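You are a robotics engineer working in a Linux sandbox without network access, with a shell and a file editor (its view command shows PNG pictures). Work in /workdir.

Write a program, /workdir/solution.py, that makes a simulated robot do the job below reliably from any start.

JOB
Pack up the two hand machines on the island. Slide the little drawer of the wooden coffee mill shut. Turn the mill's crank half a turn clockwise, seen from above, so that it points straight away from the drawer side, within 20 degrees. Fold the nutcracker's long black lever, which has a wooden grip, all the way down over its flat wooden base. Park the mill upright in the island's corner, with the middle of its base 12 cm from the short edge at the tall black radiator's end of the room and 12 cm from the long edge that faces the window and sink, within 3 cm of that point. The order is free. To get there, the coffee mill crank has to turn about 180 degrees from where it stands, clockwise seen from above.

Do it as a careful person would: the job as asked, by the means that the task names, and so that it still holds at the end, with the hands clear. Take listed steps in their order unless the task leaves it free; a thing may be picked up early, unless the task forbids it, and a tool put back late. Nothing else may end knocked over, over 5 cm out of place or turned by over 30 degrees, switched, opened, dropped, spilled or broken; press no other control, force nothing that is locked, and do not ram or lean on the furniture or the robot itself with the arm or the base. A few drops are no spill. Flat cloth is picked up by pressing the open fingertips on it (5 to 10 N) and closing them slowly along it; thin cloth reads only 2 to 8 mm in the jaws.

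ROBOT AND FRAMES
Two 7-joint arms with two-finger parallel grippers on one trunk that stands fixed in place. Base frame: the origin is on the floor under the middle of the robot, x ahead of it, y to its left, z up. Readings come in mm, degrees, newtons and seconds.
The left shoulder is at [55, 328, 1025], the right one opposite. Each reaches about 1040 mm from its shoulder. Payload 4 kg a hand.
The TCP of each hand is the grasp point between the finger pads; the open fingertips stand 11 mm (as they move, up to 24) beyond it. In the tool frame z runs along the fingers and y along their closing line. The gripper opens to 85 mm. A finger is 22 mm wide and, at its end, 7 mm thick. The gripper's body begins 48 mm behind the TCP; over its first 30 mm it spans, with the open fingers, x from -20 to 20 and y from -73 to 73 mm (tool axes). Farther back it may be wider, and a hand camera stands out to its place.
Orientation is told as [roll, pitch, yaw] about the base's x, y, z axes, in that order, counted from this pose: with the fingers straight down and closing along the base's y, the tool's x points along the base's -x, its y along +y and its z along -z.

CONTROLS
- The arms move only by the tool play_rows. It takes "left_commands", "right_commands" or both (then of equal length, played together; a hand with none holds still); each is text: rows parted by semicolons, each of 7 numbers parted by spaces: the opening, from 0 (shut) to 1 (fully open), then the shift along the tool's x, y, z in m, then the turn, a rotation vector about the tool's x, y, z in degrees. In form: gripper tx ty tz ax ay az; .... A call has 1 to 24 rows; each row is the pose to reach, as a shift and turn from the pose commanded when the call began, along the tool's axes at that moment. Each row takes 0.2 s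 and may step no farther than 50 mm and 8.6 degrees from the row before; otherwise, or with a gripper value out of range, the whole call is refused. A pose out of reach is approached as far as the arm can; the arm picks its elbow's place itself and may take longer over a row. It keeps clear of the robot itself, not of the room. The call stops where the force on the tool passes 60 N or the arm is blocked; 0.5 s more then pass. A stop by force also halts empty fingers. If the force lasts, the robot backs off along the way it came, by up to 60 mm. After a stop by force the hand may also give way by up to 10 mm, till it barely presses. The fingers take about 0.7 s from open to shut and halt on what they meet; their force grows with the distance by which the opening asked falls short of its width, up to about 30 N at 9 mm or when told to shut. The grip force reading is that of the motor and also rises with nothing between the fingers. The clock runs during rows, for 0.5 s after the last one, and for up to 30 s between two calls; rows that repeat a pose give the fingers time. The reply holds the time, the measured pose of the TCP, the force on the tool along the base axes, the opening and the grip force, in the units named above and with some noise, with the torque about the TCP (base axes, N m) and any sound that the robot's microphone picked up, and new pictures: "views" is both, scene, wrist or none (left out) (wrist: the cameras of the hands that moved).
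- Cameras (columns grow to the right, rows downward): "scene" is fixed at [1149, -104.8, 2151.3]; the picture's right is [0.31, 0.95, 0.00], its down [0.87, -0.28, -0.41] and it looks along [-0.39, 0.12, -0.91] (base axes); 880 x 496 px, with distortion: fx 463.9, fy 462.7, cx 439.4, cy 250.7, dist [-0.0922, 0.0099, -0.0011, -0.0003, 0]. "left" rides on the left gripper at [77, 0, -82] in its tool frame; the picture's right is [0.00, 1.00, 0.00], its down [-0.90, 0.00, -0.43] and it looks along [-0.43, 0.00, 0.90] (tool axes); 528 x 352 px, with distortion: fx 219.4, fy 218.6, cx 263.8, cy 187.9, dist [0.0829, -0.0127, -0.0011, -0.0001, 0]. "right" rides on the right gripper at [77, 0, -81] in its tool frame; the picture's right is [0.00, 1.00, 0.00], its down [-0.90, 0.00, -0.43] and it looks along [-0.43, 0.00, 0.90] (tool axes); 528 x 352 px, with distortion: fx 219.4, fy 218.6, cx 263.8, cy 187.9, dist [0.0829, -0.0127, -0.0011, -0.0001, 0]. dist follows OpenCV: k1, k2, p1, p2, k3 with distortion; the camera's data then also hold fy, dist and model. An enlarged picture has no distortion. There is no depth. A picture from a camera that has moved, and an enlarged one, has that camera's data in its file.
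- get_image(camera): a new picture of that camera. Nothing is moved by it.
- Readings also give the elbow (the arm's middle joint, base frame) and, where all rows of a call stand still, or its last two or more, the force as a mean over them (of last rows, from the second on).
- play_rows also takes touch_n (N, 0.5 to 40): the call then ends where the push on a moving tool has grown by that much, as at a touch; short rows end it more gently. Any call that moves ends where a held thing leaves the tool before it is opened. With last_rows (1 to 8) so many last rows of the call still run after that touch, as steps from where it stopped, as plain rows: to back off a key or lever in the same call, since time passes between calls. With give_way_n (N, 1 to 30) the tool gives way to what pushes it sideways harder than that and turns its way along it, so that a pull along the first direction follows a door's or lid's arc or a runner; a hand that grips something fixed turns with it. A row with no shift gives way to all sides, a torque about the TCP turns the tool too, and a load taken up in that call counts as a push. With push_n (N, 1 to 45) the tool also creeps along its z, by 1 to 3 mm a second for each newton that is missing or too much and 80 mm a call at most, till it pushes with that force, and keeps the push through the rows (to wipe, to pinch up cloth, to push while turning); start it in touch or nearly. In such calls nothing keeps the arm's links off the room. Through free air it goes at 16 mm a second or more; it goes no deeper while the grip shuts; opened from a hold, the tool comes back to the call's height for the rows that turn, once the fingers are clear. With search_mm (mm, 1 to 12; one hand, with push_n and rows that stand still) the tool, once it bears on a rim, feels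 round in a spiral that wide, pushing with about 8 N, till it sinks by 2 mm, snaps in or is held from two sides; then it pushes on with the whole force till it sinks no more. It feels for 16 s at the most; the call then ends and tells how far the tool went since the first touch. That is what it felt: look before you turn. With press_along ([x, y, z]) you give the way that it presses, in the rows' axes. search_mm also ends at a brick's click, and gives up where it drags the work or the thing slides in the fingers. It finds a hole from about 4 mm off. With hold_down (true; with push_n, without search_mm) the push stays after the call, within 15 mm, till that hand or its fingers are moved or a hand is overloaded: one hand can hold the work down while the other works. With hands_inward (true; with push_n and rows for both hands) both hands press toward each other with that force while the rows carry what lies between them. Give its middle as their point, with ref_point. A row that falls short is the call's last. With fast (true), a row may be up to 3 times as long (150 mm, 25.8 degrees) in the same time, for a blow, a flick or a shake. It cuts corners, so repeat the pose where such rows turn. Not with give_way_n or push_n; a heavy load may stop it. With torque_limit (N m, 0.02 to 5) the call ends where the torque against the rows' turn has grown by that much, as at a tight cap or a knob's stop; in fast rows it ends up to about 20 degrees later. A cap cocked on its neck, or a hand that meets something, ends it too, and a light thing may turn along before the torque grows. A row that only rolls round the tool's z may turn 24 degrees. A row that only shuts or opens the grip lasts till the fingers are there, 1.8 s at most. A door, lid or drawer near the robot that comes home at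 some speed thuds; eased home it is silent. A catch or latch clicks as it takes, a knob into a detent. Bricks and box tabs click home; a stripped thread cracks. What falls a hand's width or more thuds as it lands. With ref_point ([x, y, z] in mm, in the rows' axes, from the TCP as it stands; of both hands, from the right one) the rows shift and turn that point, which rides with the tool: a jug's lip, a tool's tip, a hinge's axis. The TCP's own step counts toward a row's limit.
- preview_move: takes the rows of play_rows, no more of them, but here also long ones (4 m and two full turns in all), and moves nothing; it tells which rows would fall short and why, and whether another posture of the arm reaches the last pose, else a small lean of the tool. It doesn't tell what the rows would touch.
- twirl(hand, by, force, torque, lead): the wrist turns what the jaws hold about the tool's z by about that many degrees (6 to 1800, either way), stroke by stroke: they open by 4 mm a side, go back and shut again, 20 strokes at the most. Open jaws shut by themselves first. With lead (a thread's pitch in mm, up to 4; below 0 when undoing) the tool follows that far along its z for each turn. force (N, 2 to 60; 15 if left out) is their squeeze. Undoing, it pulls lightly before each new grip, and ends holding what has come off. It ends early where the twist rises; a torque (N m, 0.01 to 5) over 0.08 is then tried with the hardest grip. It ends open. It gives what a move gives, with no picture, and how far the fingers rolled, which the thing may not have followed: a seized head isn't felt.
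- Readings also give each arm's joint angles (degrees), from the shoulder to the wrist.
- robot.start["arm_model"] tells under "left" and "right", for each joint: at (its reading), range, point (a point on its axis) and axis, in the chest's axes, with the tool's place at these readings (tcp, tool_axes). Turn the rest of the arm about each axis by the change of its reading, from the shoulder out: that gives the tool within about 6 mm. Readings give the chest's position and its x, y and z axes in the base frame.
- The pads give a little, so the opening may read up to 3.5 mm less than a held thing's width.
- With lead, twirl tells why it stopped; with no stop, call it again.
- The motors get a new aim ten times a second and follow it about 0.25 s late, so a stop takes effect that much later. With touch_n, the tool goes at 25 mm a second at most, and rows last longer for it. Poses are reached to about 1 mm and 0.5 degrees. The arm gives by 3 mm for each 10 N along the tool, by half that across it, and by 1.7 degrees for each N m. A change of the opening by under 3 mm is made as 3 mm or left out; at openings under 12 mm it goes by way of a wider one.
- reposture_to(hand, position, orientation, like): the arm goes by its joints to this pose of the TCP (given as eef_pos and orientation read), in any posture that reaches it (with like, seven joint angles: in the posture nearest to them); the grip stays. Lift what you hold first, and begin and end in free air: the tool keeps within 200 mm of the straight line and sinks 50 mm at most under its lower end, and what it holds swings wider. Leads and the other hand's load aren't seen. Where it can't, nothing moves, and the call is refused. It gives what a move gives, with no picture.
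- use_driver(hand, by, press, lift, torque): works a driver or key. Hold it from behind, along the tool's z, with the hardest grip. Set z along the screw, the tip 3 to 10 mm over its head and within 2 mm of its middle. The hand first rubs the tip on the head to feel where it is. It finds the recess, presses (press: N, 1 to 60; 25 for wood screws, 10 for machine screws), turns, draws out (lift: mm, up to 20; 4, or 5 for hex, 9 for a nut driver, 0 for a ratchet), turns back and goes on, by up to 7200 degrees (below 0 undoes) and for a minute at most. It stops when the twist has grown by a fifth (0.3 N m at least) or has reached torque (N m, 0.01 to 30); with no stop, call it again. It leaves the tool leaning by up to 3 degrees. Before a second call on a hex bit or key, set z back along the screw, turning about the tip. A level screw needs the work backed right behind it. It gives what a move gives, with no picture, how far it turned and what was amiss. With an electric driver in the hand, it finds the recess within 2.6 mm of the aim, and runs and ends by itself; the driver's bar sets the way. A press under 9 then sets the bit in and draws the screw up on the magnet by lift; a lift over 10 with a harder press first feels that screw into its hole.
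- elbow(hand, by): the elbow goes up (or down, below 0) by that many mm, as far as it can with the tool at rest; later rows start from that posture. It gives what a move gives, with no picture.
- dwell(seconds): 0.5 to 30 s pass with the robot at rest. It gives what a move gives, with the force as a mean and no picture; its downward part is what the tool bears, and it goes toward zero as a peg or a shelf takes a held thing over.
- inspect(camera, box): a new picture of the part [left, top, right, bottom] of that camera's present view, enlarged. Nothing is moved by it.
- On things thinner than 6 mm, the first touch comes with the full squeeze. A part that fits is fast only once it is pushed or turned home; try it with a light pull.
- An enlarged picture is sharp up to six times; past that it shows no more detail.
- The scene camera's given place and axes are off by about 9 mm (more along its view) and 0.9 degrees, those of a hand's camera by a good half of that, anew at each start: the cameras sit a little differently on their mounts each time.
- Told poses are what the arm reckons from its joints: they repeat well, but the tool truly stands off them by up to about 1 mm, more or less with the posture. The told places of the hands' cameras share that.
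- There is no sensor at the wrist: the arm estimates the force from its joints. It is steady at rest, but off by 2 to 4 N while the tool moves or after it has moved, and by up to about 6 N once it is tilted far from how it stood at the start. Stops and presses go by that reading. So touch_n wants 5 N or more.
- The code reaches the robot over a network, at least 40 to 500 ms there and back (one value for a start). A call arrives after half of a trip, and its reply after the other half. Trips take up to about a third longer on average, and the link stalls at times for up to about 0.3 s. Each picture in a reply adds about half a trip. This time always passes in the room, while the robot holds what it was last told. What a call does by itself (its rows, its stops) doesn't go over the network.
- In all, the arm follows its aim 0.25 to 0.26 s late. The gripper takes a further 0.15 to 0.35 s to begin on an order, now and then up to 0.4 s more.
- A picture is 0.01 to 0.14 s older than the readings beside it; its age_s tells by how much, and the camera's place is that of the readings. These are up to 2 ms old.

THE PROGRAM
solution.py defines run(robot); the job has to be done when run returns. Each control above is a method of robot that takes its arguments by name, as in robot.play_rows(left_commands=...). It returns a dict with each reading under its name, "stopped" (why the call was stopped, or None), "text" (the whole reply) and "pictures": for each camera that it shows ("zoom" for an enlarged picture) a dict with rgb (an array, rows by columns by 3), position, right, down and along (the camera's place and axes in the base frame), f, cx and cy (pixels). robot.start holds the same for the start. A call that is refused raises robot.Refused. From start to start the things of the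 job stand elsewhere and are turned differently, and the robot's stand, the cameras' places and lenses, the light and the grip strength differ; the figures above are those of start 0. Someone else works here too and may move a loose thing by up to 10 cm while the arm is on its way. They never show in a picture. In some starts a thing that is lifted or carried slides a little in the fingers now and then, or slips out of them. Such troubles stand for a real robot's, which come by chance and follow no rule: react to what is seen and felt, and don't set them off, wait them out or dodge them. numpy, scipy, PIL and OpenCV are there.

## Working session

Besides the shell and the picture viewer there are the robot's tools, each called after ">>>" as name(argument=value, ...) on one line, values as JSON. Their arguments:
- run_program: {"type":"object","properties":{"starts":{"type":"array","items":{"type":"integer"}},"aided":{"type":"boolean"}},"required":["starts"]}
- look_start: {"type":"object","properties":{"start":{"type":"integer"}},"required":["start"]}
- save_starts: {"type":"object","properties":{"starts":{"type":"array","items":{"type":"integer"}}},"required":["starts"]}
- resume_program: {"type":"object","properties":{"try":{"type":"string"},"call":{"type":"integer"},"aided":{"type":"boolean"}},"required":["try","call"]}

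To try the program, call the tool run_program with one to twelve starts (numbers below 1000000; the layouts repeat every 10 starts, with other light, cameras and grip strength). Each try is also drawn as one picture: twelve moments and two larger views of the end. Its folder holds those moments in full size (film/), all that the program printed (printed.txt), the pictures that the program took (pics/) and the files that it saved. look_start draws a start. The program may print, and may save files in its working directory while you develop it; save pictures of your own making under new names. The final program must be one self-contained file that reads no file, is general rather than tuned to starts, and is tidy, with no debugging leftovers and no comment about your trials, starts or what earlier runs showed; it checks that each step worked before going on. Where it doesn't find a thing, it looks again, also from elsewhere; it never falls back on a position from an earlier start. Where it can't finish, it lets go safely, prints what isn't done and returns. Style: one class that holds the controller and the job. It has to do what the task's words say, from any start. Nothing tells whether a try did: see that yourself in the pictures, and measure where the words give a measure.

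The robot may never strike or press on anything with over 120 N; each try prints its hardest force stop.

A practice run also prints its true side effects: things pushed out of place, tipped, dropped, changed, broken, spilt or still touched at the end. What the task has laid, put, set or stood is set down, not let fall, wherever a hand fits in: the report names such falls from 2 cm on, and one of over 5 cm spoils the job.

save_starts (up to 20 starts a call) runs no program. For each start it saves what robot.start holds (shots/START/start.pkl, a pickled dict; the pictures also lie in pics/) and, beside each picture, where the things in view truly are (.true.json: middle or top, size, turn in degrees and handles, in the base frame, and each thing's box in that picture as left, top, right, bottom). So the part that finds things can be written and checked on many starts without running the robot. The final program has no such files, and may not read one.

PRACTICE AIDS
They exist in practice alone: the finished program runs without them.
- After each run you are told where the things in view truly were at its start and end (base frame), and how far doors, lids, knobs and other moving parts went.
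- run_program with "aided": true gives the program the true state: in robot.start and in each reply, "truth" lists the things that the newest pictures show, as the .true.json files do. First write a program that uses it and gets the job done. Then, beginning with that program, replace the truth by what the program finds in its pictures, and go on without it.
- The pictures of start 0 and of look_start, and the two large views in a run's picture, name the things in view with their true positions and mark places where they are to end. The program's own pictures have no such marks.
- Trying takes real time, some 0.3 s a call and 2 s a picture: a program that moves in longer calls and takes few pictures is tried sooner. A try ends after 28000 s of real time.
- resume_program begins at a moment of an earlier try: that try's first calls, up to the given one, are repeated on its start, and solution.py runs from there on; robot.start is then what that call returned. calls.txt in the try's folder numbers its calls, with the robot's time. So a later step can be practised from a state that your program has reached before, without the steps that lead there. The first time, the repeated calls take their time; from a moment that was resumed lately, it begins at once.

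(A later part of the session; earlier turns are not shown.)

```bash
cd /workdir && cat dev/p2_vision.py
```

```text
class Stuck(Exception):
    """The job cannot go on."""


class PackUp:
    """The controller and the job."""

    def __init__(self, robot):
        self.robot = robot
        self.reading = robot.start
        self.state = np.zeros(31)
        self.state[[SLOTS['top'], DRAWER_AT, LEVER_AT]] = ISLAND_HEIGHT, 50, 75
        spread = [7, 7, 12, 0.7, 0.7, 0.7] + [4, 4, 4, 0.4, 0.4, 0.4] * 2 + [2] + [UNSURE] * 12
        self.covariance = np.diag(np.square(spread))
        self.known = set()
        self.failed = set()
        self.set_up_arms()

    # ---------------------------------------------------------------- models

    @staticmethod
    def frames(thing, state):
        """Rotation and origin of each link of a thing, in the base frame."""
        x, y, yaw, *joints = state[SLOTS[thing]]
        axes, origin = turn(UP, yaw), np.array([x, y, state[SLOTS['top']]])
        links = {BODY: (axes, origin)}
        if thing == 'mill':
            links[HOPPER] = axes, origin
            links[CRANK] = turn(UP, yaw - joints[0]), origin
            links[DRAWER] = axes, origin + axes[:, 0] * joints[1]
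        elif thing == 'nutcracker':
            links[LEVER] = axes @ turn(-ACROSS, joints[0]), origin + LEVER_PIVOT
        return links

    def point(self, thing, local, link=BODY, state=None):
        axes, origin = self.frames(thing, self.state if state is None else state)[link]
        return origin + np.asarray(local, float) @ axes.T

    def inland(self, points):
        """How far inside the island's edges these points lie, seen from above."""
        axes, origin = self.frames('island', self.state)[BODY]
        slab = MODELS['island'][0]
        return np.min((slab.half - np.abs((points - origin) @ axes - slab.middle))[..., :2], -1)

    @staticmethod
    def altered(state, index, value):
        state = state.copy()
        state[index] = value
        return state

    def loosen(self, thing, spread):
        """Admits that a thing may have moved by about this much."""
        index = np.arange(len(self.state))[SLOTS[thing]]
        self.covariance[index, index] += np.square(spread)

    # ---------------------------------------------------------------- pictures

    @staticmethod
    def pixels(picture, points):
        """Where points of the base frame lie in a picture, and whether they do."""
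        local = (points - picture['position']) @ np.array([picture[k] for k in ('right', 'down', 'along')]).T
        depth = np.maximum(local[..., 2], 1e-3)
        x, y = np.clip(local[..., 0] / depth, -1.6, 1.6), np.clip(local[..., 1] / depth, -1.6, 1.6)
        k1, k2, p1, p2, k3 = picture.get('dist', np.zeros(5))
        r2 = x * x + y * y
        gain = 1 + r2 * (k1 + r2 * (k2 + r2 * k3))
        column = picture['cx'] + picture['f'] * (x * gain + 2 * p1 * x * y + p2 * (r2 + 2 * x * x))
        row = picture['cy'] + picture.get('fy', picture['f']) * (y * gain + 2 * p2 * x * y + p1 * (r2 + 2 * y * y))
        height, width = picture['rgb'].shape[:2]
        inside = (local[..., 2] > 0) & (r2 < 2.5) & (column > 1) & (column < width - 2) & (row > 1) & (row < height - 2)
        return column.astype(np.float32), row.astype(np.float32), inside

    def make_view(self, camera, picture, target, extent, grain, plumb=False):
        """Redraws a picture round a target, grain mm to a pixel, facing it or straight down."""
        origin = np.array(picture['position'], float)
        mount = np.array([picture[k] for k in ('right', 'down', 'along')], float)
        along = -UP if plumb else unit(target - origin)
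        right = unit(np.cross(mount[1], along))
        axes = np.array([right, np.cross(along, right), along])
        local = axes @ (target - origin)
        size = 12 * int(extent / grain / 6)
        view = SimpleNamespace(camera=camera, origin=origin, mount=mount, axes=axes, grain=grain, size=size,
                               f=local[2] / grain, centre=size / 2 - local[:2] / grain, range=local[2])
        grid = np.stack(np.meshgrid(np.arange(size), np.arange(size)), -1)
        column, row, inside = self.pixels(picture, origin + 100 * self.rays(view, grid)[1])
        source = picture['rgb'].astype(np.float32)
        source = cv2.GaussianBlur(source, (0, 0), max(0.5, 0.5 * picture['f'] / view.f))
        view.rgb = cv2.remap(source, column, row, cv2.INTER_LINEAR)
        eye, rays = self.rays(view, grid[1::3, 1::3], self.state[SLOTS[camera]])
        hidden = cv2.dilate(self.behind_robot(camera, eye, rays).astype(np.uint8), np.ones((3, 3)))
        view.free = inside & (np.kron(hidden, np.ones((3, 3))) == 0)
        view.ground = eye + rays * ((self.state[SLOTS['top']] - eye[2]) / np.minimum(rays[..., 2:], -1e-3))
        self.weigh_colours(view)
        return view

    def behind_robot(self, camera, eye, rays):
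        """Which of these lines of sight meet an arm, a hand or the robot's post."""
        hidden = np.zeros(rays.shape[:-1], bool)
        for centres, radii in [self.body_now(hand, camera != hand) for hand in SIDE] + [self.post]:
            offset = centres - eye
            least = np.sqrt(np.maximum(np.sum(offset ** 2, -1) - radii ** 2, 1.0))
            hidden |= np.any(rays.astype(np.float32) @ offset.T.astype(np.float32) > least, -1)
        return hidden

    def weigh_colours(self, view):
        """Tells for each pixel how dark and how wooden it is, against the island's top."""
        usable = view.free[1::3, 1::3].copy()
        if 'island' in self.known:
            on_top = usable & (self.inland(view.ground) > 15)
            usable = on_top if on_top.sum() > 200 else usable
        samples = view.rgb[1::3, 1::3][usable] if usable.any() else np.ones((1, 3))
        samples = samples[samples.sum(1) >= np.percentile(samples.sum(1), 45)]
        blueness = samples[:, 2] / (samples.sum(1) + 1)
        top = np.median(samples[blueness >= np.percentile(blueness, 30)], 0) + 1
        red, green, blue = np.moveaxis(view.rgb / top, -1, 0).astype(np.float32)
        view.light = (red + green + blue) / 3
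        view.warm = cv2.GaussianBlur(np.log((red + green + 0.16) / (2 * blue + 0.16)), (0, 0), 0.7)
        ruddy = cv2.GaussianBlur(np.log((red + 0.08) / (green + 0.08)), (0, 0), 0.7)
        view.pink = ruddy - 0.6 * view.warm
        pale = np.minimum((-view.pink - 0.03) / 0.025, np.minimum(view.warm / 0.05, (view.light - 0.5) / 0.2))
        wood = np.clip(np.maximum((view.warm - 0.15) / 0.1, pale), -0.7, 1) - np.clip((ruddy - 0.45) / 0.1, 0, 1.7)
        dark = np.clip((0.45 - view.light) / 0.2, -1, 1) - 0.7 * np.clip(wood, 0, 1)
        view.votes = np.dstack([dark, wood, -0.7 * np.clip(np.maximum(dark, wood), 0, 1)]) * view.free[..., None]

    @staticmethod
    def eye(view, error):
        """The view's place and axes, given a mounting error of its camera."""
        if error is None:
            return view.origin, view.axes
        twist = Rotation.from_rotvec(error[3:] @ view.mount, degrees=True).as_matrix()
        return view.origin + error[:3] @ view.mount, view.axes @ twist.T

    def rays(self, view, spots, error=None):
        origin, axes = self.eye(view, error)
        return origin, unit(((spots - view.centre) / view.f) @ axes[:2] + axes[2])

    def projector(self, view, error):
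        origin, axes = self.eye(view, error)

        def project(points):
            local = (points - origin) @ axes.T
            return view.centre + view.f * local[..., :2] / np.maximum(local[..., 2:], 10.0)
        return project

    # ---------------------------------------------------------------- coarse matching

    def silhouette(self, view, thing, state, shrink):
        """Draws where a thing would be dark, wooden and bordered by bare top."""
        project, links = self.projector(view, state[SLOTS[view.camera]]), self.frames(thing, state)
        size = view.size // shrink
        shades = np.zeros((size, size), np.uint8)
        for part in MODELS[thing]:
            axes, origin = links[part.link]
            spots = (project(part.corners @ axes.T + origin) + 0.5) / shrink - 0.5
            cv2.fillConvexPoly(shades, cv2.convexHull((spots * 8).astype(np.int32)), part.shade, shift=3)
        width = 2 * round(12 / view.grain / shrink) + 1
        border = cv2.dilate(shades, np.ones((width, width))).astype(bool) & (shades == 0)
        return np.dstack([shades == DARK, shades == WOOD, border]).astype(np.float32)

    @staticmethod
    def shrunk(image, shrink):
        return cv2.resize(image.astype(np.float32), None, fx=1 / shrink, fy=1 / shrink, interpolation=cv2.INTER_AREA)

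    def search(self, view, thing, state, offsets, reach, yaws, shrink):
        """The best state within reach of any offset, at any of the changes of yaw."""
        pad = int(reach / view.grain / shrink) + 1
        votes = np.pad(self.shrunk(view.votes, shrink), ((pad, pad), (pad, pad), (0, 0)))
        first, error = SLOTS[thing].start, state[SLOTS[view.camera]]
        middle = self.point(thing, MIDDLE[thing], state=state)
        best_score, best = -np.inf, state
        for offset in offsets:
            for yaw in yaws:
                trial = state.copy()
                trial[first + 2] += yaw
                trial[first:first + 2] += (middle - self.point(thing, MIDDLE[thing], state=trial))[:2] + offset
                shape = self.silhouette(view, thing, trial, shrink)
                left, top, width, height = cv2.boundingRect(shape.any(-1).astype(np.uint8))
                if width * height == 0:
                    continue
                scores = cv2.matchTemplate(votes[top:top + height + 2 * pad, left:left + width + 2 * pad],
                                           shape[top:top + height, left:left + width], cv2.TM_CCORR)
                _, score, _, peak = cv2.minMaxLoc(scores)
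                if score > best_score:
                    anchor = self.point(thing, MIDDLE[thing], state=trial)
                    spot = self.projector(view, error)(anchor) + (np.array(peak) - pad) * shrink
                    eye, ray = self.rays(view, spot, error)
                    shift = (eye + ray * (anchor[2] - eye[2]) / min(ray[2], -0.05) - anchor)[:2]
                    trial[first:first + 2] += shift * min(1.0, 1.5 * reach / (np.linalg.norm(shift) + 1e-6))
                    best_score, best = score, trial
        return best

    def read_joints(self, view, thing, state):
        """Tries all settings of a thing's joints; what is hidden keeps its setting."""
        votes = self.shrunk(view.votes, 2)
        habit = 120 / (2 * view.grain) ** 2

        def best(state, index, values, quarters=(0,)):
            trials, scores = [], []
            for quarter in quarters:
                for value in values:
                    trial = state.copy()
                    trial[index] = value
                    if quarter:
                        trial[[SLOTS[thing].start + 2, CRANK_AT]] += quarter
                    change = min(abs(wrap(value - self.state[index])) / 15, 1.0) + abs(quarter) / 90
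                    trials.append(trial)
                    scores.append(np.sum(self.silhouette(view, thing, trial, 2)[..., :2] * votes[..., :2]) - habit * change)
            return trials[int(np.argmax(scores))]

        if thing == 'nutcracker':
            return best(state, LEVER_AT, np.arange(0, 78, 3.0))
        state = best(state, CRANK_AT, state[CRANK_AT] + np.arange(0, 360, 5.0))
        state = best(state, DRAWER_AT, np.arange(0, 71, 5.0), (0, 90, -90, 180))
        state[CRANK_AT] = wrap(state[CRANK_AT] - 90) + 90
        return state

    # ---------------------------------------------------------------- fine matching

    def shade_seen(self, view, thing, state, spots):
        """The shade of the model's nearest part at these spots of a view, or -1."""
        eye, rays = self.rays(view, spots, state[SLOTS[view.camera]])
        links = self.frames(thing, state)
        nearest, shade = np.full(len(spots), np.inf), np.full(len(spots), -1)
        for part in MODELS[thing]:
            axes, origin = links[part.link]
            slope = rays @ axes @ part.planes[:, :3].T
            height = part.planes[:, :3] @ ((eye - origin) @ axes) + part.planes[:, 3]
            reach = -height / np.where(np.abs(slope) < 1e-9, 1e-9, slope)
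            enter, leave = np.where(slope < 0, reach, 0).max(1), np.where(slope >= 0, reach, np.inf).min(1)
            hit = (enter < leave) & (enter < nearest)
            nearest[hit], shade[hit] = enter[hit], part.shade
        return shade

    def outline(self, view, thing, state, link=None):
        """Points on the model's edges that part two shades and are in plain sight."""
        project, links = self.projector(view, state[SLOTS[view.camera]]), self.frames(thing, state)
        rows = []
        for number, part in enumerate(MODELS[thing]):
            if link not in (None, part.link):
                continue
            axes, origin = links[part.link]
            spots = project(part.corners @ axes.T + origin)
            ring = cv2.convexHull(spots.astype(np.float32), returnPoints=False).ravel()
            ring = np.append(ring, ring[0])
            sides = np.diff(spots[ring], axis=0)
            run = np.append(0, np.cumsum(np.linalg.norm(sides, axis=1)))
            marks = np.arange(1.5, run[-1], max(3.0, run[-1] / 600))
            local = np.stack([np.interp(marks, run, part.corners[ring, k]) for k in range(3)], -1)
            tangent = unit(sides[np.searchsorted(run, marks) - 1])
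            rows.append(np.column_stack([local, project(local @ axes.T + origin), tangent[:, 1], -tangent[:, 0],
                                         np.full(len(marks), number)]))
        rows = np.vstack(rows)
        rows = rows[np.all((rows[:, 3:5] > 4) & (rows[:, 3:5] < view.size - 5), 1)]
        spots, normals, parts = rows[:, 3:5], rows[:, 5:7], rows[:, 7].astype(int)
        inner = np.array([part.shade for part in MODELS[thing]])[parts]
        outer = self.shade_seen(view, thing, state, spots + 0.5 * normals)
        keep = (self.shade_seen(view, thing, state, spots - 0.5 * normals) == inner) & (outer != inner)
        keep &= self.shade_seen(view, thing, state, spots + 2 * normals) == outer
        for step in (-3, 3):
            column, row = np.round(spots + step * normals).astype(int).T
            keep &= view.free[row, column]
        return SimpleNamespace(local=rows[keep, :3], spots=spots[keep], normals=normals[keep], inner=inner[keep],
                               outer=outer[keep], links=np.array([part.link for part in MODELS[thing]])[parts[keep]])

    @staticmethod
    def find_edges(view, outline, span):
        """For each outline point, how far out the matching edge lies, and how strong it is."""
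        if not len(outline.spots):
            return np.zeros(0), np.zeros(0)
        steps = np.arange(-span - 1, span + 1.1, 0.5)
        grid = (outline.spots[:, None] + steps[:, None] * outline.normals[:, None]).astype(np.float32)

        def slope(image):
            profile = cv2.remap(image, grid, None, cv2.INTER_LINEAR, borderMode=cv2.BORDER_REPLICATE)
            return (profile[:, 4:] - profile[:, :-4]) / 2

        light, warm = slope(np.sqrt(view.light + 0.1)) / 0.025, slope(view.warm - view.pink) / 0.018
        inner, outer = outline.inner[:, None], outline.outer[:, None]
        strength = np.select([inner == DARK, outer == DARK, inner == WOOD],
                             [light, -light, np.where(warm < -0.5, np.hypot(warm, light), 0)],
                             np.hypot(light, slope(view.pink) / 0.005))
        steps = steps[2:-2]
        peak = np.clip(np.argmax(strength * (1 - 0.4 * (steps / span) ** 2), 1), 1, len(steps) - 2)
        before, at, after = (strength[np.arange(len(peak)), peak + k] for k in (-1, 0, 1))
        return steps[peak] + 0.5 * np.clip((after - before) / np.maximum(2 * (2 * at - before - after), 1e-6), -1, 1), at

    def fit(self, view, thing, state):
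        """Pulls the model onto the picture's edges; gives the state and what the picture says of it."""
        state, start = state.copy(), state.copy()
        own, lens = (np.arange(len(state))[SLOTS[name]] for name in (thing, view.camera))
        free = np.concatenate([own, lens])
        hold = np.concatenate([np.full(len(own), 12.0), np.sqrt(np.diag(self.covariance)[lens]) + [1, 1, 1, 0.1, 0.1, 0.1]])
        for span in (9, 7, 5, 4, 3, 3):
            outline = self.outline(view, thing, state)
            if len(outline.spots) < 40:
                return None
            offsets, strength = self.find_edges(view, outline, span)

            def across(trial):
                points = np.zeros_like(outline.local)
                for link, (axes, origin) in self.frames(thing, trial).items():
                    points[outline.links == link] = outline.local[outline.links == link] @ axes.T + origin
                spots = self.projector(view, trial[SLOTS[view.camera]])(points)
                return np.sum((spots - outline.spots) * outline.normals, 1)

            slopes = np.zeros((len(offsets), len(state)))
            for index in [*free, SLOTS['top']]:
                slopes[:, index] = across(state + 0.05 * np.eye(len(state))[index]) / 0.05
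            step = np.zeros(len(state))
            for _ in range(6):
                misfit = offsets - slopes @ step
                weights = np.clip(strength - 0.7, 0, 1) / (1 + (3.5 * misfit / span) ** 2) ** 2 / 2.5 ** 2
                weighted = slopes[:, free].T * weights
                step[free] = np.linalg.solve(weighted @ slopes[:, free] + np.diag(hold ** -2),
                                             weighted @ offsets + (start - state)[free] * hold ** -2)
            state += step
        agrees = (strength > 1) & (np.abs(misfit) < 1.5)
        return SimpleNamespace(state=state, view=view, information=(slopes.T * weights) @ slopes,
                               pull=slopes.T @ (weights * misfit), share=agrees.mean(), count=agrees.sum(), merit=np.sum(agrees - 0.6),
                               agrees={link: agrees[outline.links == link] for link in self.frames(thing, state)})

    def recheck_joints(self, thing, fit):
        """Where a moving part misses its edges, finds the setting that meets most of them."""
        for link, (index, settings) in JOINTS[thing].items():
            if np.sum(fit.agrees[link] - 0.7) < -2:
                trials = np.repeat([fit.state], len(settings), 0)
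                trials[:, index] = settings
                scores = []
                for trial in trials:
                    offsets, strength = self.find_edges(fit.view, self.outline(fit.view, thing, trial, link), 3)
                    scores.append(np.sum(((strength > 1.3) & (np.abs(offsets) < 2)) - 0.6))
                other = self.fit(fit.view, thing, trials[int(np.argmax(scores))])
                if other and np.sum(other.agrees[link] - 0.6) > np.sum(fit.agrees[link] - 0.6) + 2:
                    fit = other
        return fit

    def refine(self, view, thing, state):
        """Fits a thing from a rough state; gives the fit only if enough of the edges bear it out."""
        fit = self.fit(view, thing, state)
        if fit and fit.share > 0.45:
            fit = self.recheck_joints(thing, fit)
        return fit if fit and fit.share > 0.58 and fit.count * view.grain > 130 else None

    def absorb(self, thing, fit):
        """Merges a fit into the estimate; a thing that stands elsewhere now starts afresh."""
        size, lens = len(self.state), SLOTS[fit.view.camera]
        wobble = np.diag(np.square([0.7, 0.7, 0.7 + 0.004 * fit.view.range] + [0.04 if fit.view.camera == 'scene' else 0.2] * 3))
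        leak = fit.information[:, lens] @ np.linalg.inv(fit.information[lens, lens] + np.linalg.inv(wobble))
        information, pull = fit.information - leak @ fit.information[lens], fit.pull - leak @ fit.pull[lens]

        def merge(prior, covariance):
            certainty = np.linalg.inv(covariance)
            after = np.linalg.inv(certainty + information)
            step = after @ (pull + certainty @ (prior - fit.state))
            drift = fit.state + step - prior
            return drift @ certainty @ drift + step @ information @ step - 2 * pull @ step, fit.state + step, after

        own = np.arange(size)[SLOTS[thing]]
        prior, covariance = self.state.copy(), self.covariance.copy()
        prior[own] = fit.state[own]
        covariance[own], covariance[:, own] = 0, 0
        covariance[own, own] = np.square([UNSURE] * 3 + [6.0] * (len(own) - 3))
        afresh, steady = merge(prior, covariance), merge(self.state, self.covariance)
        moved = thing not in self.known or steady[0] > afresh[0] + 30
        _, self.state, self.covariance = afresh if moved else steady
        self.known.add(thing)

    # ---------------------------------------------------------------- finding things

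    def island_guesses(self, view):
        """Likely places of the island, best first: a pinkish top with a black hob in it."""
        free = cv2.erode(self.shrunk(view.free, 2), np.ones((5, 5))) > 0.99

        def rim(image, faint):
            dy, dx = np.gradient(cv2.GaussianBlur(self.shrunk(image, 2), (0, 0), 2.0))
            scale = free / (np.hypot(dx, dy) + faint)
            return -np.gradient(dx * scale, axis=1) - np.gradient(dy * scale, axis=0)

        pink = np.where((view.pink > 0.15) | (view.light < 0.15), -0.05, view.pink)
        dark = np.clip((0.4 - view.light) / 0.2, 0, 1)
        votes = np.dstack([rim(pink, 0.003), rim(dark, 0.05), self.shrunk(dark - 0.5, 2) * free])
        votes = np.pad(votes.astype(np.float32), ((60, 60), (60, 60), (0, 0)))
        centre = np.array([700.0, -460.0, 0.0])
        grid = np.stack(np.meshgrid(np.arange(-110, 111), np.arange(-110, 111)), -1) * 10.0 @ view.axes[:2]
        guesses = []
        for yaw in np.arange(0, 360, 3.0):
            local = grid @ turn(UP, yaw) + centre
            beyond_top, beyond_hob = (np.max(np.abs(local - p.middle)[..., :2] - p.half[:2], -1) for p in MODELS['island'])
            top = np.clip(0.5 - beyond_top / 20, 0, 1) * np.clip((1650 - local[..., 0]) / 400, 0, 1)
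            hob = np.clip(0.5 - beyond_hob / 20, 0, 1)
            shape = np.dstack([top, hob, 0.03 * (2 * hob - top)]).astype(np.float32)
            _, score, _, peak = cv2.minMaxLoc(cv2.matchTemplate(votes, shape, cv2.TM_CCORR))
            eye, ray = self.rays(view, (np.array(peak) + 50) * 2 + 0.5, self.state[SLOTS[view.camera]])
            corner = eye + ray * (self.state[SLOTS['top']] - eye[2]) / ray[2] - turn(UP, yaw) @ centre
            guesses.append((score, corner[0], corner[1], yaw))
        return [guess[1:] for guess in sorted(guesses, reverse=True) if np.hypot(*guess[1:3]) < 1600]

    def find_island(self, camera, picture):
        """Finds the top by its hob and its edges; the parking corner is left of the way to the hob."""
        ahead = np.array(picture['along'])
        target = picture['position'] + ahead * (self.state[SLOTS['top']] - picture['position'][2]) / min(ahead[2], -0.3)
        view = self.make_view(camera, picture, target, 1500, 5.0, plumb=True)
        for guess in self.island_guesses(view)[:12]:
            fit = self.fit(view, 'island', self.altered(self.state, SLOTS['island'], guess))
            if fit:
                middle = self.point('island', MIDDLE['island'], state=fit.state)
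                fit = self.fit(self.make_view(camera, picture, middle, EXTENT['island'], 2.5, plumb=True), 'island', fit.state)
            if fit and fit.share > 0.65 and fit.count > 250:
                return fit
        return None

    def match(self, thing, camera, picture, state, reach, all_round=False):
        """Looks for a thing within reach of where a state puts it; gives the fit if it is good."""
        middle = self.point(thing, MIDDLE[thing], state=state)
        depth = np.linalg.norm(middle - picture['position'])
        grain = max(1.0, 0.8 * depth / picture['f'])
        view = self.make_view(camera, picture, middle, EXTENT[thing] + reach, grain)
        shrink = 3 if grain < 1.5 else 2
        unmoved = None if reach else self.refine(view, thing, state)
        if reach:
            stride = min(reach, depth / 10)
            marks = np.arange(-round(reach / stride / 2), round(reach / stride / 2) + 0.5) * 2 * stride
            yaws = np.arange(-180, 180, 10.0) if all_round else np.arange(-30, 31, 10.0)
            state = self.search(view, thing, state, [(a, b) for a in marks for b in marks], stride, yaws, 2 * shrink)
        for _ in range(2):
            state = self.search(view, thing, state, [(0, 0)], 12, np.arange(-6, 7, 3.0), shrink)
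            state = self.read_joints(view, thing, state)
        fit = self.refine(view, thing, state)
        return fit if fit and (not unmoved or fit.merit > unmoved.merit + 10) else unmoved

    def spot_anywhere(self, thing, camera, picture):
        """Searches a picture for a thing all over the island's end."""
        middle = self.point('island', (380, -460, MIDDLE[thing][2]))
        view = self.make_view(camera, picture, middle, 750, 3.0, plumb=True)
        view.votes *= np.kron(self.inland(view.ground) > -120, np.ones((3, 3)))[..., None]
        state = self.state.copy()
        state[SLOTS[thing].start:SLOTS[thing].start + 2] += (middle - self.point(thing, MIDDLE[thing]))[:2]
        offsets = self.point('island', [(u, v, 0) for u in (130, 380, 630) for v in (-130, -350, -570, -790)]) - middle
        state = self.search(view, thing, state, offsets[:, :2], 140, np.arange(0, 360, 10.0), 2)
        return self.match(thing, camera, picture, state, 20)
```

```bash
cd /workdir && cat dev/p3_motion.py
```

```text
    # ---------------------------------------------------------------- the arms' shape

    def set_up_arms(self):
        chest = np.array(self.reading['chest position'], float)
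        self.shoulder = {}
        for hand, arm in self.reading['arm_model'].items():
            joints = np.array(arm['point'], float)
            self.shoulder[hand] = chest + [*joints[0, :2], joints[1, 2]]
            self.links = np.linalg.norm(np.diff([joints[1], joints[3], joints[5], arm['tcp']], axis=0), axis=1)
        self.post = chest + np.outer(np.arange(-150, 1000, 40), UP), np.full(29, 40.0)
        self.aim = {hand: self.pose(hand) for hand in SIDE}
        self.opening = {hand: FULL_OPENING for hand in SIDE}
        self.rest = {hand: np.array([-25.0, -20.0, 0.0, 83.0, 0.0, 110.0, 0.0]) for hand in SIDE}

    def read(self, hand, name):
        return np.array(self.reading[f'{hand}_{name}'], float)

    def pose(self, hand):
        attitude = Rotation.from_euler('xyz', self.read(hand, 'orientation'), degrees=True)
        return self.read(hand, 'eef_pos'), attitude.as_matrix() @ TOOL_AT_REST

    def forward(self, hand, joints):
        """Elbow, TCP and tool axes for joint angles."""
        side = SIDE[hand]
        axes, places = np.eye(3), [self.shoulder[hand]]
        for number, angle in enumerate(np.moveaxis(joints * [-side, 1, side, 1, side, 1, side], -1, 0)):
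            axes = axes @ turn(ACROSS if number % 2 else UP, angle)
            if number % 2:
                places.append(places[-1] + axes[..., 2] * self.links[number // 2])
        return places[1], places[3], axes * [-1, -1, 1]

    def inverse(self, hand, positions, axes):
        """Joint angles along paths of poses, with the elbow up and the wrist turning steadily."""
        upper, fore, last = self.links
        span = positions - last * axes[..., 2] - self.shoulder[hand]
        bend = np.arccos(np.clip((np.sum(span ** 2, -1) - upper ** 2 - fore ** 2) / (2 * upper * fore), -1, 1))
        lean = (np.arctan2(np.hypot(span[..., 0], span[..., 1]), span[..., 2])
                - np.arctan2(fore * np.sin(bend), upper + fore * np.cos(bend)))
        swing, lean, bend = np.degrees([np.arctan2(span[..., 1], span[..., 0]), lean, bend])
        wrist = np.swapaxes(turn(UP, swing) @ turn(ACROSS, lean + bend), -1, -2) @ axes
        twist, nod, roll = np.degrees([np.arctan2(wrist[..., 1, 2], wrist[..., 0, 2]),
                                       np.arccos(np.clip(wrist[..., 2, 2], -1, 1)),
                                       np.arctan2(-wrist[..., 2, 1], wrist[..., 2, 0])])
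        steady = np.unwrap(wrap(2 * twist) / 2, period=180)
        steady = np.array([steady, steady - np.copysign(180, steady[..., :1])])
        flipped = np.abs(wrap(steady - twist)) > 90
        roll = np.unwrap(wrap(roll + 180 * flipped), period=360)
        side = SIDE[hand]
        joints = np.stack(np.broadcast_arrays(-side * swing, lean, 0, bend, side * steady,
                                              np.where(flipped, -nod, nod), side * roll), -1)
        ease = np.minimum.accumulate(self.ease(joints), -1)
        plain, crossed = ease.clip(0).mean(-1) + (ease[..., -1] > 0)
        return np.where((crossed > plain + 0.1)[..., None, None], joints[1], joints[0])

    @staticmethod
    def ease(joints):
        """For each pose of a path: 1 where the arm is at ease, below 0 where it cannot go."""
        room = np.minimum(joints - [-110, -32, -175, 17, -150, -112, -168], [110, 110, 175, 136, 150, 112, 168] - joints)
        ease = np.min(np.minimum(room / [20, 15, 20, 25, 30, 15, 30], 1), -1)
        jump = np.abs(np.diff(joints, axis=-2, prepend=joints[..., :1, :])).max(-1)
        awkward = np.minimum(np.abs(joints[..., 5]) / 25, np.abs(joints[..., 1]) / 12)
        return np.minimum(np.minimum(ease, 0.4 + 0.6 * awkward), (40 - jump) / 20)

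    @staticmethod
    def hand_balls(gap, with_camera=True):
        """Balls (x, y, z, radius) that fill the hand, in the tool frame."""
        rise = np.sqrt(57.15 ** 2 - (gap / 2 - 4.9) ** 2) - 43
        inner, outer, knuckle = (gap / 2 + 8, rise - 34), (gap / 2 + 25, rise - 40), (60, -63 - 0.28 * gap)
        rods = [(x, (gap / 2 + 3.5, rise + 7.5), (gap / 2 + 3.5, rise - 24), 4, 6) for x in (-7.5, 0, 7.5)]
        rods += [(x, (gap / 2 + 10, rise - 10), inner, 6, 3) for x in (-4, 4)]
        rods += [(x, inner, (13, -77), 8, 5) for x in (-12, 12)]
        rods += [(0, inner, outer, 11, 2)] + [(x, outer, knuckle, 9, 4) for x in (-5, 5)]
        balls = [(x, side * y, z, radius) for x, start, end, radius, count in rods
                 for y, z in np.linspace(start, end, count) for side in (-1, 1)]
        balls += [(0, y, -82, 22) for y in (-45, -22, 0, 22, 45)] + [(0, 0, -112, 42)]
        if with_camera:
            balls += [(0, 0, z, 47) for z in (-150, -190, -230, -270, -310)]
            balls += [(80, y, -97, 30) for y in (-12, 12)] + [(55, 0, -130, 30)]
        return np.array(balls, float)

    def hang(self, axes, gap):
        """How far the hand's lowest point lies below the TCP."""
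        balls = self.hand_balls(gap)
        return np.max(balls[:, 3] - axes[..., 2, :] @ balls[:, :3].T, -1)

    def safe_height(self, axes):
        """The TCP's height at which the open hand passes over the mill."""
        return self.state[SLOTS['top']] + SAFE_HEIGHT + self.hang(axes, FULL_OPENING)

    def body(self, hand, elbow, position, axes, gap, with_camera=True):
        """Centres and radii of balls that fill an arm and its hand, for any number of poses."""
        balls = self.hand_balls(gap, with_camera)
        wrist = position - self.links[2] * axes[..., 2]
        upper, fore = np.linspace(0, 1, 8)[:, None], np.linspace(0, 1, 7)[1:-1, None]
        centres = [position[..., None, :] + balls[:, :3] @ np.swapaxes(axes, -1, -2),
                   self.shoulder[hand] * (1 - upper) + elbow[..., None, :] * upper,
                   elbow[..., None, :] * (1 - fore) + wrist[..., None, :] * fore]
        return np.concatenate(centres, -2), np.append(balls[:, 3], np.full(13, 58.0))

    def body_now(self, hand, with_camera=True):
        gap = np.clip(self.read(hand, 'finger_gap'), 0, FULL_OPENING)
        return self.body(hand, self.read(hand, 'elbow'), *self.pose(hand), gap, with_camera)

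    def gaps(self, points, state, spare=()):
        """Distance of points from the island and the machines, less the spared things and links."""
        nearest = np.full(points.shape[:-1], 150.0)
        for thing in self.known.difference(spare):
            links = self.frames(thing, state)
            near = np.linalg.norm(points - self.point(thing, MIDDLE[thing], state=state), axis=-1) < EXTENT[thing] + 200
            local = {link: (points[near] - origin) @ axes for link, (axes, origin) in links.items()}
            nearest[near] = np.min([distance(part, local[part.link]) for part in OBSTACLES[thing] if part.link not in spare], 0)\
                .clip(None, nearest[near])
        return nearest

    def clearance(self, hand, joints, gap, state, spare=()):
        """For each posture, how much room the arm has; the other arm is taken to be at rest."""
        centres, radii = self.body(hand, *self.forward(hand, joints), gap)
        room = np.min(self.gaps(centres, state, spare) - radii, -1)
        other, = set(SIDE) - {hand}
        for others, sizes in (self.body(other, *self.forward(other, self.rest[other]), FULL_OPENING), self.post):
            apart = np.linalg.norm(centres[..., radii > 20, None, :] - others[sizes > 20], axis=-1)
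            room = np.minimum(room, np.min(apart - radii[radii > 20, None] - sizes[sizes > 20], (-1, -2)) - 30)
        return room

    # ---------------------------------------------------------------- moving

    def call(self, control, **arguments):
        reply = getattr(self.robot, control)(**arguments)
        self.reading = {**self.reading, **reply}
        return reply

    def settle(self, hand):
        """Lets a free hand come to rest; later rows count from where it then stands."""
        self.call('dwell', seconds=0.5)
        self.aim[hand] = self.pose(hand)

    def rows(self, hand, poses):
        (position, axes), rows, twist = self.aim[hand], [], np.zeros(3)
        for place, attitude in poses:
            twist, before = Rotation.from_matrix(axes.T @ attitude).as_rotvec(degrees=True), twist
            if np.linalg.norm(twist - before) > 180:
                twist -= 360 * unit(twist)
            rows.append([self.opening[hand] / FULL_OPENING, *(place - position) @ axes / 1000, *twist])
        return {f'{hand}_commands': '; '.join(' '.join(f'{value:.5f}' for value in row) for row in rows)}

    def follow(self, hand, positions, axes, step=25.0, guard=None):
        """Moves through poses, step mm to a row at most; tells whether it got to the last."""
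        poses = [self.aim[hand]]
        for position, attitude in zip(positions, np.broadcast_to(axes, (len(positions), 3, 3))):
            origin, start = poses[-1]
            twist = Rotation.from_matrix(start.T @ attitude).as_rotvec()
            count = int(max(np.linalg.norm(position - origin) / step, np.degrees(np.linalg.norm(twist)) / 4)) + 1
            poses += [(origin + share * (position - origin), start @ Rotation.from_rotvec(share * twist).as_matrix())
                      for share in np.arange(1, count + 1) / count]
        for first in range(1, len(poses), 24):
            chunk = poses[first:first + 24]
            reply = self.call('play_rows', **self.rows(hand, chunk), **({'touch_n': guard} if guard else {}))
            if reply['stopped'] or 'out of reach' in reply['text']:
                self.call('dwell', seconds=0.5)
                self.aim[hand] = self.pose(hand)
                return False
            self.aim[hand] = chunk[-1]
        return True

    def reachable(self, hand, positions, axes):
        """Asks the robot whether its rows would get through these poses."""
        picks = np.unique(np.linspace(0, len(positions) - 1, 24).round().astype(int))
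        reply = self.robot.preview_move(**self.rows(hand, zip(positions[picks], axes[picks])))
        return not reply.get(f'{hand} hand would fall short')

    def grip(self, hand, opening):
        """Sets the fingers and gives the width that they reach."""
        self.opening[hand] = opening
        self.call('play_rows', **self.rows(hand, [self.aim[hand]] * 3))
        return float(self.read(hand, 'finger_gap'))

    def way_is_free(self, hand, start, goal):
        """Whether turning the joints evenly keeps the hand clear and above the mill's height."""
        joints = np.linspace(start, goal, int(np.abs(goal - start).max() / 4) + 2)
        _, positions, axes = self.forward(hand, joints)
        room = self.clearance(hand, joints, FULL_OPENING, self.state)
        height = positions[:, 2] - self.safe_height(axes)
        return room.min() > min(40, room[0] - 3, room[-1] - 3) and height.min() > min(0, height[0], height[-1]) - 12

    def route(self, hand, start, goal):
        """Postures that lead safely from one to another, by way of high ones if need be."""
        def high(joints, lift):
            position = self.forward(hand, joints)[1] - self.shoulder[hand]
            swing = np.clip(-SIDE[hand] * np.degrees(np.arctan2(position[1], position[0])), -100, 30)
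            return np.array([swing, -15, 0, 72 - lift, 0, 105, joints[6]])

        for lift in (0, 15):
            for stops in ([], [high(goal, lift)], [high(start, lift)], [high(start, lift), high(goal, lift)]):
                if all(self.way_is_free(hand, a, b) for a, b in pairwise([start, *stops, goal])):
                    return [*stops, goal]
        return None

    def travel(self, hand, goal):
        """Takes an empty hand to a posture, by its joints."""
        start = self.read(hand, 'joint angles')
        stops = self.route(hand, start, goal)
        for begin, end in pairwise([start, *(stops or [])]):
            for joints in np.linspace(begin, end, int(np.abs(end - begin)[:6].max() / 50) + 2)[1:]:
                _, position, axes = self.forward(hand, joints)
                orientation = Rotation.from_matrix(axes @ TOOL_AT_REST).as_euler('xyz', degrees=True)
                try:
                    reply = self.call('reposture_to', hand=hand, position=position.tolist(),
                                      orientation=orientation.tolist(), like=joints.tolist())
                except self.robot.Refused:
                    continue
                if reply['stopped']:
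                    self.settle(hand)
                    return False
        self.settle(hand)
        return np.linalg.norm(self.aim[hand][0] - self.forward(hand, goal)[1]) < 15

    def park(self, hand):
        """Puts an arm to rest at its side, where it is out of the way and out of the pictures."""
        if np.linalg.norm(self.pose(hand)[0] - self.forward(hand, self.rest[hand])[1]) < 15:
            return
        for _ in range(3):
            position, axes = self.aim[hand]
            rise = self.safe_height(axes) - position[2]
            if rise < 10 and self.travel(hand, self.rest[hand]):
                return
            self.follow(hand, [self.aim[hand][0] + (max(rise, 0) + 60) * UP], self.aim[hand][1], guard=20)
```

```bash
cd /workdir && sed -n 1,260p dev/p4_job.py
```

```text
    # ---------------------------------------------------------------- looking

    def photograph(self, camera, thing=None):
        """A new picture; the scene camera enlarges the thing's surroundings."""
        if thing is None or camera != 'scene':
            return self.call('get_image', camera=camera)['pictures'][camera]
        whole = self.robot.start['pictures']['scene']
        middle = self.point(thing, MIDDLE[thing])
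        column, row, _ = self.pixels(whole, middle)
        size = np.array(whole['rgb'].shape[1::-1])
        half = np.minimum(size / size[1] * (EXTENT[thing] + 40) * whole['f'] / np.linalg.norm(middle - whole['position']), size / 2)
        centre = np.clip([column, row], half, size - half)
        return self.call('inspect', camera='scene', box=[int(v) for v in (*(centre - half), *(centre + half))])['pictures']['zoom']

    def in_sight(self, thing, camera):
        """Whether the robot leaves the scene camera a fair view of a thing."""
        whole = self.robot.start['pictures'][camera]
        points = np.vstack([self.point(thing, part.corners.mean(0), part.link) for part in MODELS[thing]])
        return np.mean(self.behind_robot(camera, whole['position'], unit(points - whole['position']))) < 0.6

    def measure(self, thing, camera):
        """Measures a thing with one camera, searching round about if it is not where it was."""
        picture = self.photograph(camera, thing)
        fit = self.match(thing, camera, picture, self.state, 0)
        if not fit or fit.share < 0.75:
            other = self.match(thing, camera, picture, self.state, 130, all_round=True)
            if other and other.merit > (fit.merit + 10 if fit else 15):
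                fit = other
        if fit:
            self.absorb(thing, fit)
        return bool(fit)

    def look(self, thing, hand=None):
        """Measures a thing with a hand's camera and the scene camera; tells whether either saw it."""
        seen = hand is not None and self.measure(thing, hand)
        if self.in_sight(thing, 'scene'):
            seen = self.measure(thing, 'scene') or seen
        return seen

    def viewpoints(self, middle):
        """Postures from which a hand looks at a point, best first; each is rolled well away from the last."""
        tilts, swings, rolls = np.array(list(product((0, 15, 30, 45, 60), range(0, 360, 30), range(0, 360, 30)))).T
        axes = turn(heading(swings), tilts) @ turn(UP, rolls) @ FINGERS_DOWN
        positions = middle - 200 * axes[..., 2]
        positions[:, 2] = np.maximum(positions[:, 2], self.safe_height(axes) + 15)
        for hand in sorted(SIDE, key=lambda hand: np.linalg.norm(middle - self.shoulder[hand])):
            joints = self.inverse(hand, positions[:, None], axes[:, None])
            fit = np.flatnonzero(self.ease(joints)[:, 0] > 0.4)
            fit = fit[self.clearance(hand, joints[fit, 0], FULL_OPENING, self.state) > 50]
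            last = None
            for _ in range(3 if len(fit) else 0):
                now = self.read(hand, 'joint angles')
                cost = tilts[fit] / 30 + np.abs(joints[fit, 0] - now)[:, :6].max(1) / 40 + np.abs(joints[fit, 0, 6] - now[6]) / 400
                if last is not None:
                    cost += 2 * (axes[fit, :, 0] @ axes[last, :, 0])
                last = fit[np.argmin(cost)]
                yield hand, joints[last, 0]

    def visit(self, hand, joints):
        """Takes one hand to a posture, with its fingers open and the other arm at rest."""
        self.park(*set(SIDE) - {hand})
        if self.opening[hand] < FULL_OPENING:
            self.grip(hand, FULL_OPENING)
        return self.travel(hand, joints)

    def recognise(self, camera, picture, things):
        """Searches a whole picture for each of these things; gives those that it does not show."""
        missing = []
        for thing in things:
            if thing == 'island':
                fit = self.find_island(camera, picture)
            else:
                fit = 'island' in self.known and self.spot_anywhere(thing, camera, picture)
            if fit:
                self.absorb(thing, fit)
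            else:
                missing.append(thing)
        return missing

    def find(self, things):
        """Looks for things all over again: with the arms out of the way, then from above with a hand."""
        for hand in SIDE:
            self.park(hand)
        things = self.recognise('scene', self.photograph('scene'), things)
        for spot in product((550, 800), (0, -300, 300)):
            if not things:
                break
            for hand, joints in islice(self.viewpoints(np.array([*spot, self.state[SLOTS['top']] + 200])), 1):
                if self.visit(hand, joints):
                    things = self.recognise(hand, self.photograph(hand), things)
        if things:
            raise Stuck('cannot find the ' + ' or the '.join(things))

    def survey(self):
        """Finds everything, then views the mill from two sides, which brings out the cameras' errors."""
        missing = self.recognise('scene', self.robot.start['pictures']['scene'], ['island', 'mill', 'nutcracker'])
        for hand in SIDE:
            self.park(hand)
        missing += [thing for thing in ('mill', 'nutcracker') if thing not in missing and not self.look(thing)]
        if missing:
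            self.find(missing)
        views = (self.visit(hand, joints) and self.measure('mill', hand)
                 for hand, joints in self.viewpoints(self.point('mill', MIDDLE['mill'])))
        for _ in islice(filter(None, views), 2):
            self.look('mill')

    # ---------------------------------------------------------------- planning

    def way_to(self, hand, position, axes, opening, state, link):
        """Poses from a safe height, by a stand-off along the fingers, to a pose at a link."""
        stand_off = position - STAND_OFF * axes[:, 2]
        inward = unit((self.shoulder[hand] - position) * [1, 1, 0])
        for (back, pull), dip in product(((100, 0), (50, 0), (70, 70), (20, 60), (20, 130), (20, 200)), (30, 0)):
            dips = np.outer(np.linspace(dip, -dip * 4 / 6, 11).clip(0), np.cross(UP, axes[:, 2]))
            attitudes = Rotation.from_rotvec(dips, degrees=True).as_matrix() @ axes
            entry = stand_off - back * axes[:, 2] + pull * inward
            entry[2] = max(entry[2], self.safe_height(attitudes[0]))
            way = np.vstack([np.linspace(entry, stand_off, 7), np.linspace(stand_off, position, 5)[1:]])
            joints = self.inverse(hand, way, attitudes)
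            if (self.ease(joints).min() > 0
                    and self.clearance(hand, joints[6:], opening, state, {link} & {HOPPER}).min() > 6
                    and self.clearance(hand, joints[:1], FULL_OPENING, state)[0] > 25
                    and self.clearance(hand, joints[1:6], opening, state).min() > 6):
                return way, attitudes
        return None

    def vet(self, name, hand, thing, opening, width, draft, state):
        """Makes a plan of a drafted motion, if the arm can get to it, through it and away."""
        positions, axes, after = draft(state)
        link = name[0]
        joints = self.inverse(hand, positions, axes)
        if name in self.failed or self.clearance(hand, joints, width, state, [thing if link == HOPPER else link]).min() < 6:
            return None
        way_in = self.way_to(hand, positions[0], axes[0], opening, state, link)
        way_out = way_in and self.way_to(hand, positions[-1], axes[-1], opening, after, link)
        if not way_out:
            return None
        whole = [np.concatenate([a, b, c[::-1]]) for a, b, c in zip(way_in, (positions, axes), way_out)]
        joints = self.inverse(hand, *whole)
        if self.ease(joints).min() <= 0:
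            return None
        return SimpleNamespace(name=name, link=link, hand=hand, thing=thing, opening=opening, width=width, whole=whole,
                               positions=positions, axes=axes, after=after, posture=joints[0],
                               approach=[poses[:7] for poses in way_in],
                               again=lambda: self.vet(name, hand, thing, opening, width, draft, self.state))

    def ease_along(self, hand, positions, axes, gap):
        """Like ease, for paths of poses, and below 0 too where the hand would graze the island's top."""
        above = positions[..., 2] - self.hang(axes, gap) - self.state[SLOTS['top']]
        return np.minimum(self.ease(self.inverse(hand, positions, axes)), (above - 8) / 15)

    def plan_stroke(self, link, goal, state):
        """A stroke of the crank or the lever toward a setting; the hand turns with the handle."""
        handle = HANDLES[link]
        spins, leans = np.array(list(product(range(0, 360, 15), range(-handle.lean, handle.lean + 1, 10)))).T
        end_on = np.column_stack([np.cross(ACROSS, -handle.axis), ACROSS, -handle.axis])
        grasps = turn(handle.axis, spins) @ turn(ACROSS, leans) @ end_on

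        def sweep(state, end, grasp):
            start = state[handle.index]
            settings = np.linspace(start, end, int(abs(end - start) / (6 if link == CRANK else 4)) + 2)
            frames = [self.frames(handle.thing, self.altered(state, handle.index, s))[link] for s in settings]
            positions = np.array([origin + axes @ handle.place for axes, origin in frames])
            return positions, np.array([axes for axes, _ in frames]) @ grasp, self.altered(state, handle.index, end)

        options, way = [], goal - state[handle.index]
        positions, axes, _ = sweep(state, goal, grasps[:, None])
        steps = len(positions) - 1
        for hand in SIDE:
            ease = np.minimum.accumulate(self.ease_along(hand, positions, axes, handle.width), 1)
            for count in {steps, *range(steps - 3, 2, -3)}:
                worth = (3 * count / steps + (count == steps) + 1.5 * ease[:, count]
                         - 0.3 * np.abs(np.sin(np.radians(spins))) - 0.5 * axes[:, 0, 2, 2] - 0.5 * axes[:, count, 2, 2])
                options += [(worth[k], hand, k, count) for k in np.flatnonzero(ease[:, count] > 0.1)]
        for _, hand, k, count in sorted(options, reverse=True)[:400]:
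            end = goal - way * (1 - count / steps)
            plan = self.vet((link, hand, k), hand, handle.thing, handle.width + 26, handle.width,
                            lambda state, end=end, k=k: sweep(state, end, grasps[k]), state)
            if plan:
                return plan
        return None

    def plan_push(self, state):
        """A push of the shut fingertips on the drawer's knob, a little past home, and back."""
        swings, sideways, outward, flips = np.array(list(product(
            (0, -20, 20), range(-60, 61, 15), (0, 8, 17, 30, 45, 60, 70), (1, -1)))).T
        attitudes = turn(UP, swings) @ turn(AHEAD, sideways) @ turn(ACROSS, outward) @ turn(UP, 90 - 90 * flips) @ FINGERS_DOWN
        tips = FINGERTIP * np.column_stack([-flips, flips, np.ones_like(flips)])
        places = DRAWER_KNOB - apply(attitudes, tips) + 6 * unit(attitudes[..., 2] * [0, 1, 1])

        def sweep(state, place, attitude):
            axes, origin = self.frames('mill', state)[BODY]
            openings = np.append(np.linspace(state[DRAWER_AT] + 20, -6, 5), 20)
            positions = origin + (place + np.outer(openings, AHEAD)) @ axes.T
            return positions, axes @ attitude + np.zeros((6, 1, 1)), self.altered(state, DRAWER_AT, 0)

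        positions, axes, _ = sweep(state, places[:, None], attitudes[:, None])
        habit = np.abs(swings) / 50 + np.abs(sideways) / 70 + np.abs(outward - 17) / 90
        options = [(ease - habit[k], hand, k) for hand in SIDE
                   for k, ease in enumerate(self.ease_along(hand, positions, axes, 0).min(1)) if ease > 0.1]
        for _, hand, k in sorted(options, reverse=True)[:200]:
            plan = self.vet((DRAWER, hand, k), hand, 'mill', 0, 0,
                            lambda state, k=k: sweep(state, places[k], attitudes[k]), state)
            if plan:
                return plan
        return None

    @staticmethod
    def neck_pose(places, bearings):
        """The hand's pose round the hopper's neck, with the fingers pointing along a bearing."""
        axes = turn(UP, bearings)
        return places + axes @ NECK, axes @ NECK_GRASP

    def mill_track(self, state, via, spot, change):
        """Places and turns of the mill, straight to a via point and on from there while it turns."""
        start = self.point('mill', (0, 0, 0), state=state)
        via = start + via
        first = np.linspace(start, via, int(np.linalg.norm(via - start) / 25) + 1)
        second = np.linspace(via, spot, int(max(np.linalg.norm(spot - via) / 25, abs(change) / 7)) + 2)
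        return np.vstack([first, second]), np.append(np.zeros(len(first)), np.linspace(0, change, len(second)))

    def track_is_free(self, state, places, changes):
        """Whether the mill stays over the island and off the nutcracker and the hob."""
        edge = np.linspace(-65, 65, 7)
        rim = [(a, b, 10) for a in edge for b in edge if 65 in (abs(a), abs(b))]
        rim += [(x, y, 25) for x in np.linspace(62, 62 + state[DRAWER_AT], 3) for y in (-42, -15, 15, 42)]
        rim += [(92 + state[DRAWER_AT], y, 25) for y in (-12, 12)]
        rim += [(*(92 * heading(-state[CRANK_AT]))[:2], 200)]
        points = places[:, None] + np.array(rim) @ np.swapaxes(turn(UP, state[SLOTS['mill']][2] + changes), -1, -2)
        axes, origin = self.frames('island', state)[BODY]
        room = np.minimum(self.gaps(points, state, ['mill', 'island']), distance(OBSTACLES['island'][1], (points - origin) @ axes)).min(1)
        wanted = np.minimum(30, room[0] - 1.5 + np.linalg.norm(places - places[0], axis=1) / 8)
        inland = self.inland(places)
        return np.all(room > wanted) and inland.min() > min(90, inland[0] - 2)

    def plan_carry(self, state, spots, suits):
        """A way to carry the mill by its hopper to one of the spots, turned so that the outcome suits."""
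        start, before = self.point('mill', (0, 0, 0), state=state), state[SLOTS['mill']][2]
        bearings = np.arange(0, 360, 15)
        options = []
        for hand in SIDE:
            first, *lasts = (self.ease_along(hand, *self.neck_pose(place, bearings[:, None]), NECK_WIDTH)[:, 0]
                             for place in (start, *spots))
            joints = self.inverse(hand, *self.neck_pose(start, bearings[:, None]))[:, 0]
            clear = self.clearance(hand, joints, FULL_OPENING, state, [HOPPER]) > 6
            for number, last in enumerate(lasts):
                reach = np.linalg.norm((np.array([start, spots[number]]) - self.shoulder[hand])[:, :2], axis=1).max()
                for a, b in product(np.flatnonzero(clear & (first > 0.1)), np.flatnonzero(last > 0.1)):
                    change = wrap(bearings[b] - bearings[a])
                    worth = (first[a] + last[b] + min(first[a], last[b])) / 3 - abs(change) / 300 - reach / 600 - number / 8
                    options.append((worth, hand, bearings[a], number, change))

        def outcome(state, number, change):
            return self.altered(state, slice(SLOTS['mill'].start, CRANK_AT), (*spots[number][:2], before + change))

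        @cache
        def free_vias(number, change):
            middle = (spots[number] - start) / 2
            vias = [0 * middle, middle, *(middle + reach * heading(angle) for reach in (120, 260) for angle in range(0, 360, 45)),
```

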